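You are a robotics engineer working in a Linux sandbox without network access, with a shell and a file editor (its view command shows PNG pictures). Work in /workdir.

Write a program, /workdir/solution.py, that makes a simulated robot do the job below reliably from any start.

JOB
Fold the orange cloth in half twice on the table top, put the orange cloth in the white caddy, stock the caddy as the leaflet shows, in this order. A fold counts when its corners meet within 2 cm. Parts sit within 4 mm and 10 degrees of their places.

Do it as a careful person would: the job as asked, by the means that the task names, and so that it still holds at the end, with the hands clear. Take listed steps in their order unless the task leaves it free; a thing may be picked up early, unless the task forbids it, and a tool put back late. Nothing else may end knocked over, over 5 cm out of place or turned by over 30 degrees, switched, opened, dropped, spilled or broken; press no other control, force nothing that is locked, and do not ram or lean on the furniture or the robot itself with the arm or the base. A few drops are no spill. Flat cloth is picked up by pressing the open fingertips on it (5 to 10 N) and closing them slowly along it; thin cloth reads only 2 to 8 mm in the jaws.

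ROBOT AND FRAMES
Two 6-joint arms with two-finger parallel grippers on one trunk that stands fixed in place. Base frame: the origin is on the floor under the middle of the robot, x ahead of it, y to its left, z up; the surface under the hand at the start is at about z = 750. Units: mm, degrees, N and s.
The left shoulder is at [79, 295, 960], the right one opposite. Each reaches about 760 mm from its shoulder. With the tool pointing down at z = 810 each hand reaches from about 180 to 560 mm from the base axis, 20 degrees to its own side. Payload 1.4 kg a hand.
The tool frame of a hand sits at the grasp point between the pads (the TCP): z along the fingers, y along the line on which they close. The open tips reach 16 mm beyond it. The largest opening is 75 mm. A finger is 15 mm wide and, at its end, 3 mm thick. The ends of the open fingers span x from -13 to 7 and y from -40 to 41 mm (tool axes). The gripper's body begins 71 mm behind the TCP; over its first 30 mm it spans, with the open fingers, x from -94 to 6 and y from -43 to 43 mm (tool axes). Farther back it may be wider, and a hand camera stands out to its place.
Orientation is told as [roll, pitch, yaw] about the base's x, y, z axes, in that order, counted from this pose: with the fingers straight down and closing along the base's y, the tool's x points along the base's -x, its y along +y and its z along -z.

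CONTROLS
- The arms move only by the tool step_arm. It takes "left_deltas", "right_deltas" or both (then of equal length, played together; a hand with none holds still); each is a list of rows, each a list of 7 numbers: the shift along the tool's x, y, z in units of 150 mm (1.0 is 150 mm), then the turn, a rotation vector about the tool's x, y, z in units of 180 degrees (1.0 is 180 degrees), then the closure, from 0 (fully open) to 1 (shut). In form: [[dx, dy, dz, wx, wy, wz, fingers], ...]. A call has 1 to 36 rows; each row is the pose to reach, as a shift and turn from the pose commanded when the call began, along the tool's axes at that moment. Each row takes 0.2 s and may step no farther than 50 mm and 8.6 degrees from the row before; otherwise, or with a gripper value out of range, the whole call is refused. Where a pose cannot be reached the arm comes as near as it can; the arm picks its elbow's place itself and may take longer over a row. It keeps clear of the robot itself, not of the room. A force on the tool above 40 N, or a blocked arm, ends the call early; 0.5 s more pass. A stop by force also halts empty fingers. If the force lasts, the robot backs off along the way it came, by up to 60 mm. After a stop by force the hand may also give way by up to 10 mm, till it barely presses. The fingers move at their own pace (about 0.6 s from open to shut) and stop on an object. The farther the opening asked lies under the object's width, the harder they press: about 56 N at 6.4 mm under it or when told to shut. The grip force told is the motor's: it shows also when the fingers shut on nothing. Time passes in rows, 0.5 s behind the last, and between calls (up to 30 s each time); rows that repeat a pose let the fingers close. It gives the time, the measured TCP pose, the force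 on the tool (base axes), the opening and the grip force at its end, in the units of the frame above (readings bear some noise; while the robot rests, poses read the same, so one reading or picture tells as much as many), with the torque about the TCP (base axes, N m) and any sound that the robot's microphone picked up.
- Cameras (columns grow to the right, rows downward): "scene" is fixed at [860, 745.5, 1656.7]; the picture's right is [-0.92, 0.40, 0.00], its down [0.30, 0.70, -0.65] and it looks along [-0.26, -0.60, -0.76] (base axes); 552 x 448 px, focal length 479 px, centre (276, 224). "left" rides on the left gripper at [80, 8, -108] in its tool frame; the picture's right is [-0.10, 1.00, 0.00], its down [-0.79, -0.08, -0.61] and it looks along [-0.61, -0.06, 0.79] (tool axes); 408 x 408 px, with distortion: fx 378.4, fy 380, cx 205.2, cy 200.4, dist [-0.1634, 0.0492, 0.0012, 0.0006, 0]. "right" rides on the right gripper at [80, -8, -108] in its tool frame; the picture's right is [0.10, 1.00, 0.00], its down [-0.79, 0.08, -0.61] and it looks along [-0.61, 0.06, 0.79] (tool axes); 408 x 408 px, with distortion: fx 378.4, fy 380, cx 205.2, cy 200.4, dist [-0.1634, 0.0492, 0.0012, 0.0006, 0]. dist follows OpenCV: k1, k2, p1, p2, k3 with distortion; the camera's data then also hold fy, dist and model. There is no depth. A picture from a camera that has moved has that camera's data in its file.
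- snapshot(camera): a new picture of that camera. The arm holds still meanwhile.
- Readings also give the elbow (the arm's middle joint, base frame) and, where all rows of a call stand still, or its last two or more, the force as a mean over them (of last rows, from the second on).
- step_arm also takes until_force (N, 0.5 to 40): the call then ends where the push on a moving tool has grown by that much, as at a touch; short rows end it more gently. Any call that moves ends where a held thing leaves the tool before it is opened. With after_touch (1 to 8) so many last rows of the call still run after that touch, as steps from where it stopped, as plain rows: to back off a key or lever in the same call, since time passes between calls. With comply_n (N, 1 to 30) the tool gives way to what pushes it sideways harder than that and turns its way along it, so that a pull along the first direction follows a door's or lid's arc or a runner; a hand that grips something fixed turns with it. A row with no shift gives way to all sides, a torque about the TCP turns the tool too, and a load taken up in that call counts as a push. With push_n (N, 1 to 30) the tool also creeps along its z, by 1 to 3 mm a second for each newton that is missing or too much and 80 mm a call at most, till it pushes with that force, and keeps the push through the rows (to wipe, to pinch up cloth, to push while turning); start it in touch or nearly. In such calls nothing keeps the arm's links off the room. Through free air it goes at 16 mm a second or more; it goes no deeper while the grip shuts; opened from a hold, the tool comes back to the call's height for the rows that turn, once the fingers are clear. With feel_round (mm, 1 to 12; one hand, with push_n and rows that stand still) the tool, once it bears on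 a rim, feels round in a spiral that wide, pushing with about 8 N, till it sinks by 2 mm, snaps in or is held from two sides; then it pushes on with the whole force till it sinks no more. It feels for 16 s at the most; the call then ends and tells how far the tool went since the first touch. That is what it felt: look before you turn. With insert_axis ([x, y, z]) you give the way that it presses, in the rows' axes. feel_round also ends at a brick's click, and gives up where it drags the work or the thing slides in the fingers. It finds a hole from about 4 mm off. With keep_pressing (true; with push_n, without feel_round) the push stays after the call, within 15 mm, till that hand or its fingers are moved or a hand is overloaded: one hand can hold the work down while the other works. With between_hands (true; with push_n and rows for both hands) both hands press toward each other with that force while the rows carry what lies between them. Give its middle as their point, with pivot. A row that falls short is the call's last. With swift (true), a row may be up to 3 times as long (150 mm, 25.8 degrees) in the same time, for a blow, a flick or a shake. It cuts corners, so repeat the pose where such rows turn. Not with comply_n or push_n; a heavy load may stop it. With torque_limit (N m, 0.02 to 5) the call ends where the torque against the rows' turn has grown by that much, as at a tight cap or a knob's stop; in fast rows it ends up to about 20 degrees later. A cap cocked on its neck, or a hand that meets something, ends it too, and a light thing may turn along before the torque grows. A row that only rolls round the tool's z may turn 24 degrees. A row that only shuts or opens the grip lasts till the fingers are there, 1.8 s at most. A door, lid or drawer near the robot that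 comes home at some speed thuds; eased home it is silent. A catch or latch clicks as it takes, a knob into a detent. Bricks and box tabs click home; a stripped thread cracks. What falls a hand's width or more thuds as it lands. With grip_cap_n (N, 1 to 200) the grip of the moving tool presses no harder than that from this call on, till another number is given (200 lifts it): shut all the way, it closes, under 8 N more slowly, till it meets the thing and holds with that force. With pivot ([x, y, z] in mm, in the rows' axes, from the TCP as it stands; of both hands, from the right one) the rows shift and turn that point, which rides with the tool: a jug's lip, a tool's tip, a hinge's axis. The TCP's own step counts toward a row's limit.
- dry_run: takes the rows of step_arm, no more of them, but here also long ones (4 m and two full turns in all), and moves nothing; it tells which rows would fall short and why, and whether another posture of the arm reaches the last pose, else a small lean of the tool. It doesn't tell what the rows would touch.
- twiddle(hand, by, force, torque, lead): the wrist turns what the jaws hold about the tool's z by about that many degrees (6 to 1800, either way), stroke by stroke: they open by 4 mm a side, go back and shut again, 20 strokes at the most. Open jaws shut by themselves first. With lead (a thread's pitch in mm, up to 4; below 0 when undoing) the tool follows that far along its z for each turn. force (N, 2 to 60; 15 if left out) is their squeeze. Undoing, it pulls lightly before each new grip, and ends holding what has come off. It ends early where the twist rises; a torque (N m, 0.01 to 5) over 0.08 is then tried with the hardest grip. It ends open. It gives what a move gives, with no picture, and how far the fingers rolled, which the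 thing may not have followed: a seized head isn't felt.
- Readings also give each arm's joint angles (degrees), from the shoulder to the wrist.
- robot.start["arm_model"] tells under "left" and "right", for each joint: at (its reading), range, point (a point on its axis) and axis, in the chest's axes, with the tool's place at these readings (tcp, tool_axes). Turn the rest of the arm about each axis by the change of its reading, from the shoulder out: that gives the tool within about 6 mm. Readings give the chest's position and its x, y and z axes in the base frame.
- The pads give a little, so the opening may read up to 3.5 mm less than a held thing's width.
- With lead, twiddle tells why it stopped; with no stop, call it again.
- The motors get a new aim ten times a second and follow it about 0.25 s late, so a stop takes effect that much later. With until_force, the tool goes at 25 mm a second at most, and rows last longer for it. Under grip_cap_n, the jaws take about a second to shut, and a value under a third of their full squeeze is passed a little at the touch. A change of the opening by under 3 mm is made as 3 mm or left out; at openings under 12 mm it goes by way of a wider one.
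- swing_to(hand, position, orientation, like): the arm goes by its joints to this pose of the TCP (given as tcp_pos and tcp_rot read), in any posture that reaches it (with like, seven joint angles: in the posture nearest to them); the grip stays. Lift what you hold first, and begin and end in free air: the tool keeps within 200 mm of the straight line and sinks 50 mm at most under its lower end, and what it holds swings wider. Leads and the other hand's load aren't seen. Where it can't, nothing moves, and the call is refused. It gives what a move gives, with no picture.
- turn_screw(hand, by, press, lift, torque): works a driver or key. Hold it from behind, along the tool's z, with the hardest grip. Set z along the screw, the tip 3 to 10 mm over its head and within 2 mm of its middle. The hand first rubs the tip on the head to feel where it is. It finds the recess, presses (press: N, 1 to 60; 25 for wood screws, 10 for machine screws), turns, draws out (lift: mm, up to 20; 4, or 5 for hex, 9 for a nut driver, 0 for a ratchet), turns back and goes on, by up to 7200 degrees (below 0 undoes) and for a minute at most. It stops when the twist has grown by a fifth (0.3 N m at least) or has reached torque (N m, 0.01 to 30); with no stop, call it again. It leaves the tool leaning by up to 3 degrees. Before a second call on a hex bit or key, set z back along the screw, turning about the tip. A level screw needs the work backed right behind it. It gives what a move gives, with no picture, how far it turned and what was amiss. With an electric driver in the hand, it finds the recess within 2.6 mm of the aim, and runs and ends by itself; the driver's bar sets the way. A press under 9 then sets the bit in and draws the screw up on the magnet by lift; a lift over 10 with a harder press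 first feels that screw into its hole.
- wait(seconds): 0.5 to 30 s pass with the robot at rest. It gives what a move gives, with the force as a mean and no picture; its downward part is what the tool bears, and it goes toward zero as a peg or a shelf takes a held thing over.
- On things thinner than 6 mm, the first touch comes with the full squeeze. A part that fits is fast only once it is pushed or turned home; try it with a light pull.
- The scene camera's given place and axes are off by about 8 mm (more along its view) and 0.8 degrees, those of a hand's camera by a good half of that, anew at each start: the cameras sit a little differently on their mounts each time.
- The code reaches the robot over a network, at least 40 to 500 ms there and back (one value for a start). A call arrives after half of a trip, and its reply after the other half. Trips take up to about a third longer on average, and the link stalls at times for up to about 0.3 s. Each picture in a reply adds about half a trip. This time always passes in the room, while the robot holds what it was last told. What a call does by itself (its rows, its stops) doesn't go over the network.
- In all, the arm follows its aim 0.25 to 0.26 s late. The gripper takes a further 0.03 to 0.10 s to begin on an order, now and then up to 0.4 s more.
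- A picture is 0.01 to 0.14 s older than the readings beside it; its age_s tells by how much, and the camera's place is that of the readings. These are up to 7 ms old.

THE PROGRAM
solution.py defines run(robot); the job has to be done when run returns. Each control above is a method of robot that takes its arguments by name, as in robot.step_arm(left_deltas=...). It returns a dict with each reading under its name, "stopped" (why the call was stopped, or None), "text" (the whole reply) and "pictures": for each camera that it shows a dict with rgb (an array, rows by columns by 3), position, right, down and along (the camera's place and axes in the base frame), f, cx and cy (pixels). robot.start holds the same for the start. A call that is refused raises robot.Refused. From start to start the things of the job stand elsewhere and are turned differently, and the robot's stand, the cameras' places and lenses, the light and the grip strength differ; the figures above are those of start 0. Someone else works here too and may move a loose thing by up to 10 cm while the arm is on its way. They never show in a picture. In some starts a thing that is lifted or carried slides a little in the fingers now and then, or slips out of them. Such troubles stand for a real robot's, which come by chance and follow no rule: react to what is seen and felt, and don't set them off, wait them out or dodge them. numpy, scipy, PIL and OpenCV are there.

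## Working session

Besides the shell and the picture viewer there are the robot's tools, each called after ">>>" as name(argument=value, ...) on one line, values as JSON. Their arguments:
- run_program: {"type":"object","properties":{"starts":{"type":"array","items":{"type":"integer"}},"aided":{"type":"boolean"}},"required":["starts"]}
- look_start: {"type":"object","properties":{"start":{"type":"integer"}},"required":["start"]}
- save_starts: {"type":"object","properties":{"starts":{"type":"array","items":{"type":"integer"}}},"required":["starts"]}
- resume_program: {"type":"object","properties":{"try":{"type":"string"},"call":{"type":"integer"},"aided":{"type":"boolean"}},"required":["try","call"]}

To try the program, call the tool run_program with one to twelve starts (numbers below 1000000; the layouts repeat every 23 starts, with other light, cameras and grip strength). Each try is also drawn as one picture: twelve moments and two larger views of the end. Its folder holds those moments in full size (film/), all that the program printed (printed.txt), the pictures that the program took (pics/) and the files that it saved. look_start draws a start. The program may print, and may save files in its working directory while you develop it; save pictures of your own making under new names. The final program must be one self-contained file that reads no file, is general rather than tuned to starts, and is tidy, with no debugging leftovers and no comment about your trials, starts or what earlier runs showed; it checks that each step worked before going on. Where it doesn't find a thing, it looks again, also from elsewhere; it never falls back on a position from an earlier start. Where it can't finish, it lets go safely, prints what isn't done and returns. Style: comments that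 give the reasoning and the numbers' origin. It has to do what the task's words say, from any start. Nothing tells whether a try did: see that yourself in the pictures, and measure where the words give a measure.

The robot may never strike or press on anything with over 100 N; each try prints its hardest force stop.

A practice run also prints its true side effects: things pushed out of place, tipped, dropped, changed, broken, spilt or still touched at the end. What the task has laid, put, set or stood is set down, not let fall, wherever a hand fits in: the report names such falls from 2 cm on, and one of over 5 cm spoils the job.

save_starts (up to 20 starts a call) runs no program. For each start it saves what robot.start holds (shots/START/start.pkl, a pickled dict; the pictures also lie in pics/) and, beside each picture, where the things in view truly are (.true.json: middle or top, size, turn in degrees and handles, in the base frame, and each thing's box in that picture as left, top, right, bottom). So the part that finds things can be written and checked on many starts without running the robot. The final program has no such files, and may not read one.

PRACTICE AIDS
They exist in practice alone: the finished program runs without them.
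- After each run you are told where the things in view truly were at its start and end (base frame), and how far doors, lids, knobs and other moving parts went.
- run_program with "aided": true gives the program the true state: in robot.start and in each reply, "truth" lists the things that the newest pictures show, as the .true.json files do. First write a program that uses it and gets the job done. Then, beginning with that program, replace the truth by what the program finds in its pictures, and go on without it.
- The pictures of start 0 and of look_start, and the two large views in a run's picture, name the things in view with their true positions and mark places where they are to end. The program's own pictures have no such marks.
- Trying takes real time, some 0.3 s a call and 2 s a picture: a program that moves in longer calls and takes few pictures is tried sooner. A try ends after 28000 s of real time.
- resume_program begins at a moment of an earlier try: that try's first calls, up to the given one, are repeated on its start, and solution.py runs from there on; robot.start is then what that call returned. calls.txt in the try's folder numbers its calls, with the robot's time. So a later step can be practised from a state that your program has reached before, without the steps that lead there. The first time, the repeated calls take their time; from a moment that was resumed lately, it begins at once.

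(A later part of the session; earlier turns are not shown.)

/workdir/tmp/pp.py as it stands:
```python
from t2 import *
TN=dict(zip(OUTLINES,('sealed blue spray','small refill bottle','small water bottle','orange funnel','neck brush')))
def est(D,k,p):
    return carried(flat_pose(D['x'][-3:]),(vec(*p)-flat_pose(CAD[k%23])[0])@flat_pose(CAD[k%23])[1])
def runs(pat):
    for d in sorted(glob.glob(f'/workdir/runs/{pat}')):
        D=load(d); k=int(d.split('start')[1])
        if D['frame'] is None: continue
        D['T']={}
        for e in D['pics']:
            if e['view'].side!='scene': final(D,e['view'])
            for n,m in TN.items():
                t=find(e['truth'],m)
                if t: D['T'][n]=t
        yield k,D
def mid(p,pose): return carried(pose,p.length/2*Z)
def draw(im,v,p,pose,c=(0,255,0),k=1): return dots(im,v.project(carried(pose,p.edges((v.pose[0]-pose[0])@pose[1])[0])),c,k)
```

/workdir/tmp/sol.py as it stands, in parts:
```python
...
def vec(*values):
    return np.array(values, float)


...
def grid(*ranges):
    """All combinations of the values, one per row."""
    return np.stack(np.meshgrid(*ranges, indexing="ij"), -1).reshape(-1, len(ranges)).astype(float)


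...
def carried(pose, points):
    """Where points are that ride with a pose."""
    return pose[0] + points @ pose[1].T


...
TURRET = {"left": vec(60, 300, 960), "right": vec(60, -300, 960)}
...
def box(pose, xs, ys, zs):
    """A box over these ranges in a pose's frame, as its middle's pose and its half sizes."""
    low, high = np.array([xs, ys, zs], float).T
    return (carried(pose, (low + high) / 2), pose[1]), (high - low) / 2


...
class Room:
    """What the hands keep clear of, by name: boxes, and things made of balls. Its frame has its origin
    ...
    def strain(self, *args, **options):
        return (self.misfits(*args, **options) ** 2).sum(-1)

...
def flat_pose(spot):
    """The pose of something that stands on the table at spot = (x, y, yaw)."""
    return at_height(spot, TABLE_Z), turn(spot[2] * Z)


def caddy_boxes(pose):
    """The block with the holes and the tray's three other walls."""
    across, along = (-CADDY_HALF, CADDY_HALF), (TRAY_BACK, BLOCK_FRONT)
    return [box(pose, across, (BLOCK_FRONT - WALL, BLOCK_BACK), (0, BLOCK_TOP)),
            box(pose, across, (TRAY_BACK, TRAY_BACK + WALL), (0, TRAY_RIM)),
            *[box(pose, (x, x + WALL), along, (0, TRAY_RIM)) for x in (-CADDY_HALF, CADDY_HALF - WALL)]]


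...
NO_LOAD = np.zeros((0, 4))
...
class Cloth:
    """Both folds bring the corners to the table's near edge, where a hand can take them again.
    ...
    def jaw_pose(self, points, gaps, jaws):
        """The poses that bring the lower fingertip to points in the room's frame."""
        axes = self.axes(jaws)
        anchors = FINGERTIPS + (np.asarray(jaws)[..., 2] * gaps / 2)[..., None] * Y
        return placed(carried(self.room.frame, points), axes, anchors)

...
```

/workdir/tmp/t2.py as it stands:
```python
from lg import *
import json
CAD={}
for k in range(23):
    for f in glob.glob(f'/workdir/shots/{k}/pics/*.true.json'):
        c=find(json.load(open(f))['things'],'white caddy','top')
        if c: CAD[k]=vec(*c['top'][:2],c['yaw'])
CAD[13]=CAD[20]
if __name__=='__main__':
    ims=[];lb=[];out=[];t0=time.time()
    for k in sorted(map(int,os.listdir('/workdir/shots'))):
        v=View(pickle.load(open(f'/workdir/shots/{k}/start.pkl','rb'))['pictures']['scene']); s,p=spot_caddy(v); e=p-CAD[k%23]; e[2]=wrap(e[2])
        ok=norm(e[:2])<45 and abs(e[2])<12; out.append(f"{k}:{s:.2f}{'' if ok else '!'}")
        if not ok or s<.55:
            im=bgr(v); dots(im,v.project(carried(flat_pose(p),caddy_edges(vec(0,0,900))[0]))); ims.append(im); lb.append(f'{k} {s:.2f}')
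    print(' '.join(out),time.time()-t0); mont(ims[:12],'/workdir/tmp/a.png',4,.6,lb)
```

View /workdir/runs/028_start2370/film.png

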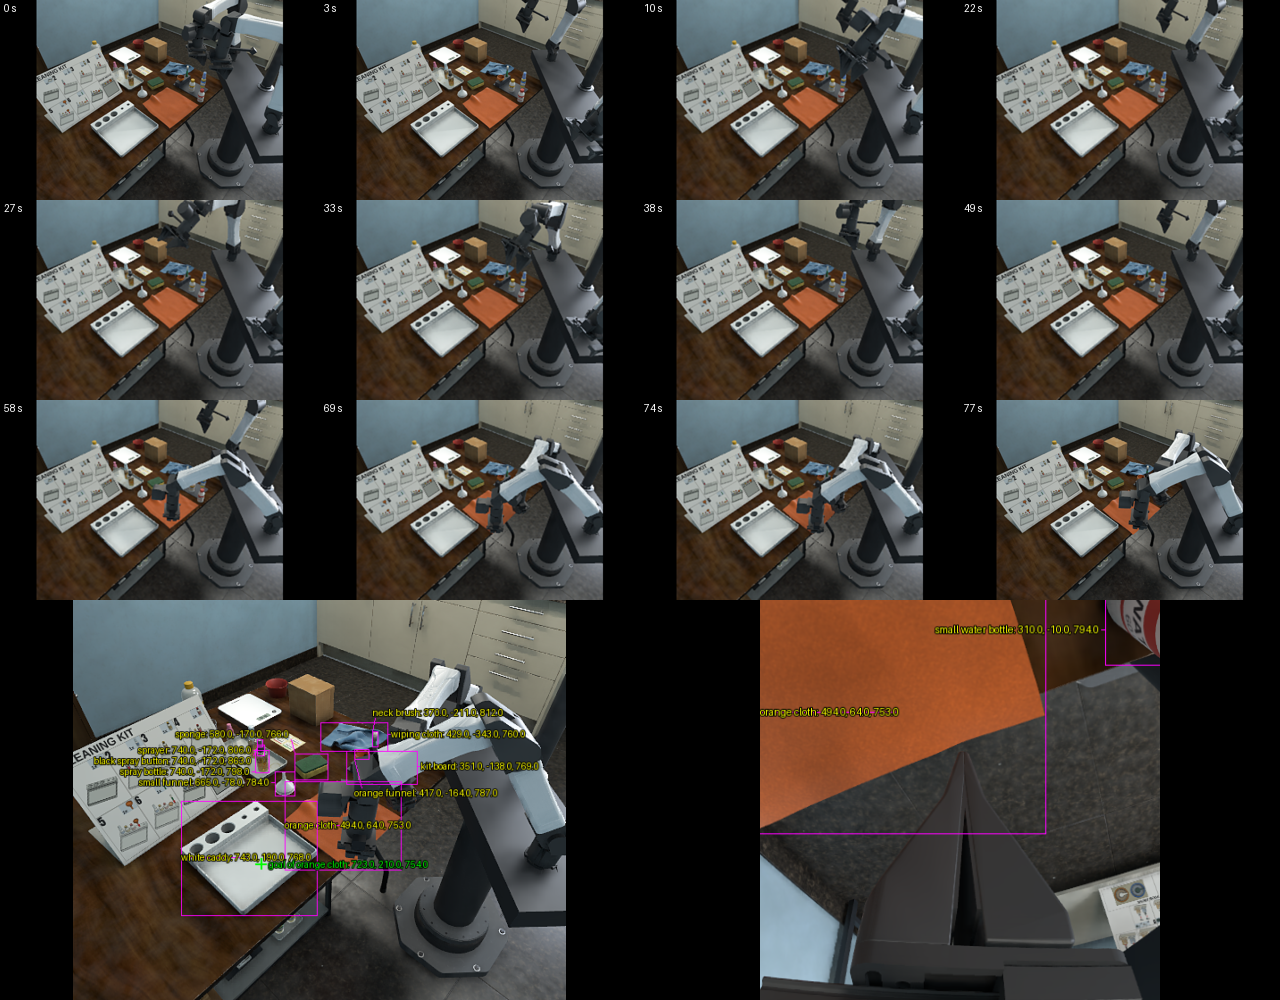

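```bash
cd /workdir/tmp; cat > feas.py <<'E'
from pp import *
ST=dict(A=0,B=1,C=3,D=4,E=5,F=16,G=6,H=13)
class A0(Arm):
    def __init__(s,side): s.side=side; s.flaws=np.zeros(18); s.load=NO_LOAD; s.gap=75
def mk(k):
    arms={s:A0(s) for s in TURRET}; room=Room(arms); cad=flat_pose(CAD[k]); room.frame=carried(cad,-170*Y),cad[1]
    del room.boxes['unknown']; room.boxes['table']=[box(room.frame,(-600,712),(0,900),(-100,0))]; room.boxes['caddy']=caddy_boxes(cad)
    C=Cloth.__new__(Cloth); C.room=room; C.layers=2
    return arms,room,C
def table(pt,gap,cam,side='left',slants=range(30,91,10),leans=range(-40,41,10)):
    print(pt,gap,'cam',cam,side)
    for n,k in ST.items():
        arms,room,C=mk(k); arm=arms[side]; out=[]
        for sl in slants:
            j=grid([sl],leans,[cam]); P=C.jaw_pose(vec(*pt),gap,j)
            ok=(room.strain(arm,P,gap,('left','right'),margin=6)<1)
            out.append(f'{sl}:'+''.join('x' if o else '.' for o in ok))
        print(' ',n,*out)
if __name__=='__main__':
    table((165,0,16),30,1); table((365,0,16),30,-1); table((365,-20,-15),60,-1); table((165,-20,-15),60,1)
    table((195,-20,-15),75,1); table((195,-20,-15),75,-1); table((330,-20,-15),75,1);table((330,-20,-15),75,-1)
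    for x in (0,50):
        table((x,160,10),12,1,slants=range(30,61,5)); table((x,160,10),12,-1,slants=range(30,61,5))
E
python feas.py
```

```text
(165, 0, 16) 30 cam 1 left
  A 30:xxxxxxxx. 40:xxxxxxxx. 50:xxxxxxxx. 60:xxxxxxxx. 70:..xxxxxx. 80:....xxx.. 90:.........
  B 30:xxxxxxxx. 40:xxxxxxxx. 50:xxxxxxxx. 60:xxxxxxxx. 70:...xxxxx. 80:....xxxx. 90:.........
  C 30:xxxxxxxxx 40:xxxxxxxx. 50:xxxxxxxx. 60:xxxxxxxx. 70:...xxxxx. 80:.....xxx. 90:.........
  D 30:xxxxxxxxx 40:xxxxxxxx. 50:xxxxxxxx. 60:.xxxxxxx. 70:...xxxxx. 80:.....xxx. 90:.........
  E 30:xxxxxxx.. 40:xxxxxxx.. 50:xxxxxxx.. 60:xxxxxxx.. 70:.xxxxxx.. 80:...xxxx.. 90:.........
  F 30:xxxxxxxxx 40:xxxxxxxx. 50:xxxxxxxx. 60:xxxxxxxx. 70:....xxxx. 80:......xx. 90:.........
  G 30:........x 40:......... 50:.......x. 60:......... 70:......... 80:......... 90:.........
  H 30:.xxxxxxxx 40:..xxxxxx. 50:...xxxxx. 60:......... 70:......... 80:......... 90:.........
(365, 0, 16) 30 cam -1 left
  A 30:xxxxxx... 40:.xxxxx... 50:..xxxx... 60:......... 70:......... 80:......... 90:.........
  B 30:xxxxxxxx. 40:.xxxxxxx. 50:..xxxxxx. 60:......xx. 70:......... 80:......... 90:.........
  C 30:xxxxxxxxx 40:.xxxxxxxx 50:..xxxxxxx 60:....xxxxx 70:........x 80:......... 90:.........
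  D 30:.xxxxxxxx 40:...xxxxxx 50:.....xxxx 60:.......xx 70:......... 80:......... 90:.........
  E 30:xxxxx.... 40:.xxxx.... 50:.xxxx.... 60:......... 70:......... 80:......... 90:.........
  F 30:.xxxxxxxx 40:...xxxxxx 50:.....xxxx 60:......xxx 70:......... 80:......... 90:.........
  G 30:....xxxxx 40:....xxxxx 50:....xxxxx 60:......... 70:......... 80:......... 90:.........
  H 30:xxxxxx..x 40:.xxx..... 50:......... 60:......... 70:......... 80:......... 90:.........
(365, -20, -15) 60 cam -1 left
  A 30:.xxxxx... 40:..xxxx... 50:....xx... 60:......... 70:......... 80:......... 90:.........
  B 30:.xxxxxxx. 40:..xxxxxx. 50:....xxxx. 60:.......x. 70:......... 80:......... 90:.........
  C 30:.xxxxxxxx 40:..xxxxxxx 50:....xxxxx 60:......xxx 70:......... 80:......... 90:.........
  D 30:..xxxxxxx 40:....xxxxx 50:.....xxxx 60:........x 70:......... 80:......... 90:.........
  E 30:xxxxx.... 40:xxxxx.... 50:...xx.... 60:......... 70:......... 80:......... 90:.........
  F 30:..xxxxxxx 40:....xxxxx 50:.....xxxx 60:........x 70:......... 80:......... 90:.........
  G 30:....xxxxx 40:....xxxxx 50:....xxxxx 60:......... 70:......... 80:......... 90:.........
  H 30:xxxxx...x 40:xxxx..... 50:......... 60:......... 70:......... 80:......... 90:.........
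(165, -20, -15) 60 cam 1 left
  A 30:xxxxxxxx. 40:xxxxxxxx. 50:xxxxxxxx. 60:.xxxxxxx. 70:..xxxxxx. 80:....xxx.. 90:.........
  B 30:xxxxxxxx. 40:xxxxxxxxx 50:xxxxxxxxx 60:.xxxxxxxx 70:...xxxxxx 80:.....xxx. 90:.........
  C 30:xxxxxxxxx 40:xxxxxxxxx 50:xxxxxxxxx 60:xxxxxxxxx 70:...xxxxxx 80:.....xxxx 90:.........
  D 30:xxxxxxxxx 40:xxxxxxxxx 50:xxxxxxxxx 60:..xxxxxxx 70:....xxxxx 80:.....xxxx 90:.........
  E 30:xxxxxxx.. 40:xxxxxxx.. 50:xxxxxxx.. 60:xxxxxxx.. 70:.xxxxxx.. 80:...xxxx.. 90:.........
  F 30:xxxxxxxxx 40:xxxxxxxxx 50:xxxxxxxxx 60:xxxxxxxxx 70:....xxxxx 80:......xxx 90:.........
  G 30:........x 40:........x 50:......... 60:......... 70:......... 80:......... 90:.........
  H 30:.xxxxxxxx 40:...xxxxxx 50:....x...x 60:......... 70:......... 80:......... 90:.........
(195, -20, -15) 75 cam 1 left
  A 30:xxxxxxxx. 40:xxxxxxxxx 50:xxxxxxxxx 60:.xxxxxxx. 70:...xxxxx. 80:....xxxx. 90:.........
  B 30:xxxxxxxxx 40:xxxxxxxxx 50:xxxxxxxxx 60:.xxxxxxxx 70:...xxxxxx 80:.....xxxx 90:.........
  C 30:xxxxxxxxx 40:xxxxxxxxx 50:xxxxxxxxx 60:xxxxxxxxx 70:....xxxxx 80:......xxx 90:.........
  D 30:xxxxxxxxx 40:xxxxxxxxx 50:xxxxxxxxx 60:..xxxxxxx 70:....xxxxx 80:......xxx 90:.........
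  E 30:xxxxxxx.. 40:xxxxxxxx. 50:xxxxxxxx. 60:xxxxxxxx. 70:..xxxxxx. 80:...xxxx.. 90:.........
  F 30:xxxxxxxxx 40:xxxxxxxxx 50:xxxxxxxxx 60:xxxxxxxxx 70:.....xxxx 80:.......xx 90:.........
  G 30:......... 40:......... 50:......... 60:......... 70:......... 80:......... 90:.........
  H 30:..xxxxxxx 40:...xxxxxx 50:......... 60:......... 70:......... 80:......... 90:.........
(195, -20, -15) 75 cam -1 left
  A 30:x........ 40:xx....... 50:xx....... 60:......... 70:......... 80:......... 90:.........
  B 30:xxxx..... 40:xxxx..... 50:xxxx..... 60:...xx.... 70:......... 80:......... 90:.........
  C 30:xxxxxx... 40:xxxxxx... 50:xxxxxx... 60:xxxxxx... 70:......x.. 80:.......x. 90:.........
  D 30:xxxxx.... 40:xxxxx.... 50:xxxxx.... 60:....xx... 70:......... 80:......... 90:.........
  E 30:......... 40:......... 50:x........ 60:......... 70:......... 80:......... 90:.........
  F 30:xxxxxxx.. 40:xxxxxxx.. 50:xxxxxxx.. 60:xxxxxxx.. 70:......x.. 80:......... 90:.........
  G 30:.xxxxxxxx 40:.xxxxxxxx 50:.xxxxxxxx 60:.x....... 70:......... 80:......... 90:.........
  H 30:xxx.x.... 40:x........ 50:......... 60:......... 70:......... 80:......... 90:.........
(330, -20, -15) 75 cam 1 left
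  A 30:xxxxxxxxx 40:xxxxxxxxx 50:.xxxxxxxx 60:....xxxxx 70:.....xxxx 80:......xxx 90:.........
  B 30:xxxxxxxxx 40:xxxxxxxxx 50:xxxxxxxxx 60:....xxxxx 70:......xxx 80:.......xx 90:.........
  C 30:xxxxxxxxx 40:xxxxxxxxx 50:xxxxxxxxx 60:..xxxxxxx 70:......xxx 80:........x 90:.........
  D 30:xxxxxxxxx 40:xxxxxxxxx 50:.xxxxxxxx 60:.....xxxx 70:.......xx 80:........x 90:.........
  E 30:xxxxxxxxx 40:xxxxxxxxx 50:.xxxxxxxx 60:...xxxxxx 70:....xxxxx 80:.....xxxx 90:.........
  F 30:xxxxxxxxx 40:xxxxxxxxx 50:.xxxxxxxx 60:...xxxxxx 70:.......xx 80:......... 90:.........
  G 30:......... 40:......... 50:......... 60:......... 70:......... 80:......... 90:.........
  H 30:..x..xxxx 40:......xxx 50:......... 60:......... 70:......... 80:......... 90:.........
(330, -20, -15) 75 cam -1 left
  A 30:xxxxx.... 40:xxxxx.... 50:..xxx.... 60:......... 70:......... 80:......... 90:.........
  B 30:xxxxxxx.. 40:xxxxxxx.. 50:..xxxxx.. 60:......x.. 70:......... 80:......... 90:.........
  C 30:xxxxxxxxx 40:xxxxxxxxx 50:..xxxxxxx 60:....xxxxx 70:........x 80:......... 90:.........
  D 30:.xxxxxxx. 40:..xxxxxx. 50:....xxxx. 60:.......x. 70:......... 80:......... 90:.........
  E 30:xxxx..... 40:xxxx..... 50:.xxx..... 60:....x.... 70:......... 80:......... 90:.........
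  F 30:.xxxxxxxx 40:..xxxxxxx 50:....xxxxx 60:......xxx 70:......... 80:......... 90:.........
  G 30:....xxxxx 40:...xxxxxx 50:...xxxxxx 60:......... 70:......... 80:......... 90:.........
  H 30:xxxxx..x. 40:xxxx..... 50:......... 60:......... 70:......... 80:......... 90:.........
(0, 160, 10) 12 cam 1 left
  A 30:xx....... 35:xxx...... 40:xxx...... 45:xxx...... 50:.xxx..... 55:..xx..... 60:.........
  B 30:xx....... 35:xxx...... 40:xxx...... 45:xxxx..... 50:.xxx..... 55:..xx..... 60:.........
  C 30:xx....... 35:xxx...... 40:xxx...... 45:xxxx..... 50:.xxx..... 55:..xx..... 60:.........
  D 30:xxx...... 35:xxxx..... 40:xxxx..... 45:xxxxx.... 50:.xxxx.... 55:..xxx.... 60:.........
  E 30:x........ 35:x........ 40:xx....... 45:xx....... 50:.x....... 55:..x...... 60:.........
  F 30:xxx...... 35:xxxx..... 40:xxxx..... 45:xxxxx.... 50:.xxxx.... 55:..xxx.... 60:.........
  G 30:..xxxxx.. 35:..xxxxx.. 40:..xxxx... 45:..xxxx... 50:..xxxx... 55:..xxx.... 60:.........
  H 30:xxxxxxx.. 35:xxxxxxx.. 40:xxxxxx... 45:xxxxxx... 50:.xxxxx... 55:..xxx.... 60:.........
(0, 160, 10) 12 cam -1 left
  A 30:......... 35:......... 40:......... 45:......... 50:......... 55:......... 60:.........
  B 30:......... 35:......... 40:......... 45:......... 50:......... 55:......... 60:.........
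  C 30:..x...... 35:..x...... 40:......... 45:...x..... 50:...x..... 55:....x.... 60:.........
  D 30:......... 35:......... 40:......... 45:......... 50:...x..... 55:......... 60:.........
  E 30:......... 35:......... 40:......... 45:......... 50:......... 55:......... 60:.........
  F 30:..xx..... 35:..xx..... 40:...x..... 45:...xx.... 50:...xx.... 55:....x.... 60:.........
  G 30:..xxxxxxx 35:..xxxxxxx 40:...xxxxxx 45:...xxxxxx 50:...xxxxx. 55:....xxx.. 60:.........
  H 30:......... 35:......... 40:......... 45:......... 50:......... 55:......... 60:.........
(50, 160, 10) 12 cam 1 left
  A 30:xxx...... 35:xxxx..... 40:xxxx..... 45:xxxxx.... 50:xxxxx.... 55:..xxx.... 60:.........
  B 30:xxx...... 35:xxxx..... 40:xxxx..... 45:xxxxx.... 50:xxxxx.... 55:..xxx.... 60:.........
  C 30:xxx...... 35:xxxx..... 40:xxxx..... 45:xxxxx.... 50:xxxxx.... 55:..xxx.... 60:.........
  D 30:xxxxx.... 35:xxxxx.... 40:xxxxx.... 45:xxxxxx... 50:xxxxxx... 55:..xxx.... 60:.........
  E 30:xx....... 35:xxx...... 40:xxx...... 45:xxx...... 50:xxxx..... 55:..xx..... 60:.........
  F 30:xxxx..... 35:xxxxx.... 40:xxxxx.... 45:xxxxxx... 50:xxxxxx... 55:..xxx.... 60:.........
  G 30:...xxxxx. 35:...xxxxx. 40:...xxxxx. 45:...xxxxx. 50:..xxxxxx. 55:..xxx.... 60:.........
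  H 30:xxxxxxxx. 35:xxxxxxxx. 40:xxxxxxxx. 45:xxxxxxxx. 50:xxxxxxxx. 55:..xxx.... 60:.........
(50, 160, 10) 12 cam -1 left
  A 30:......... 35:......... 40:......... 45:......... 50:......... 55:......... 60:.........
  B 30:......... 35:......... 40:..x...... 45:......... 50:...x..... 55:......... 60:.........
  C 30:..xx..... 35:..xx..... 40:..xx..... 45:...xx.... 50:...xx.... 55:....x.... 60:.........
  D 30:..x...... 35:..xx..... 40:..xx..... 45:...x..... 50:...x..... 55:....x.... 60:.........
  E 30:......... 35:......... 40:......... 45:......... 50:......... 55:......... 60:.........
  F 30:..xxx.... 35:..xxx.... 40:..xxx.... 45:...xxx... 50:...xxx... 55:....xx... 60:.........
  G 30:..xxxxxxx 35:..xxxxxxx 40:..xxxxxxx 45:...xxxxxx 50:...xxxxxx 55:....xxx.. 60:.........
  H 30:..x...... 35:..x...... 40:..x...... 45:......... 50:...x..... 55:......... 60:.........
```

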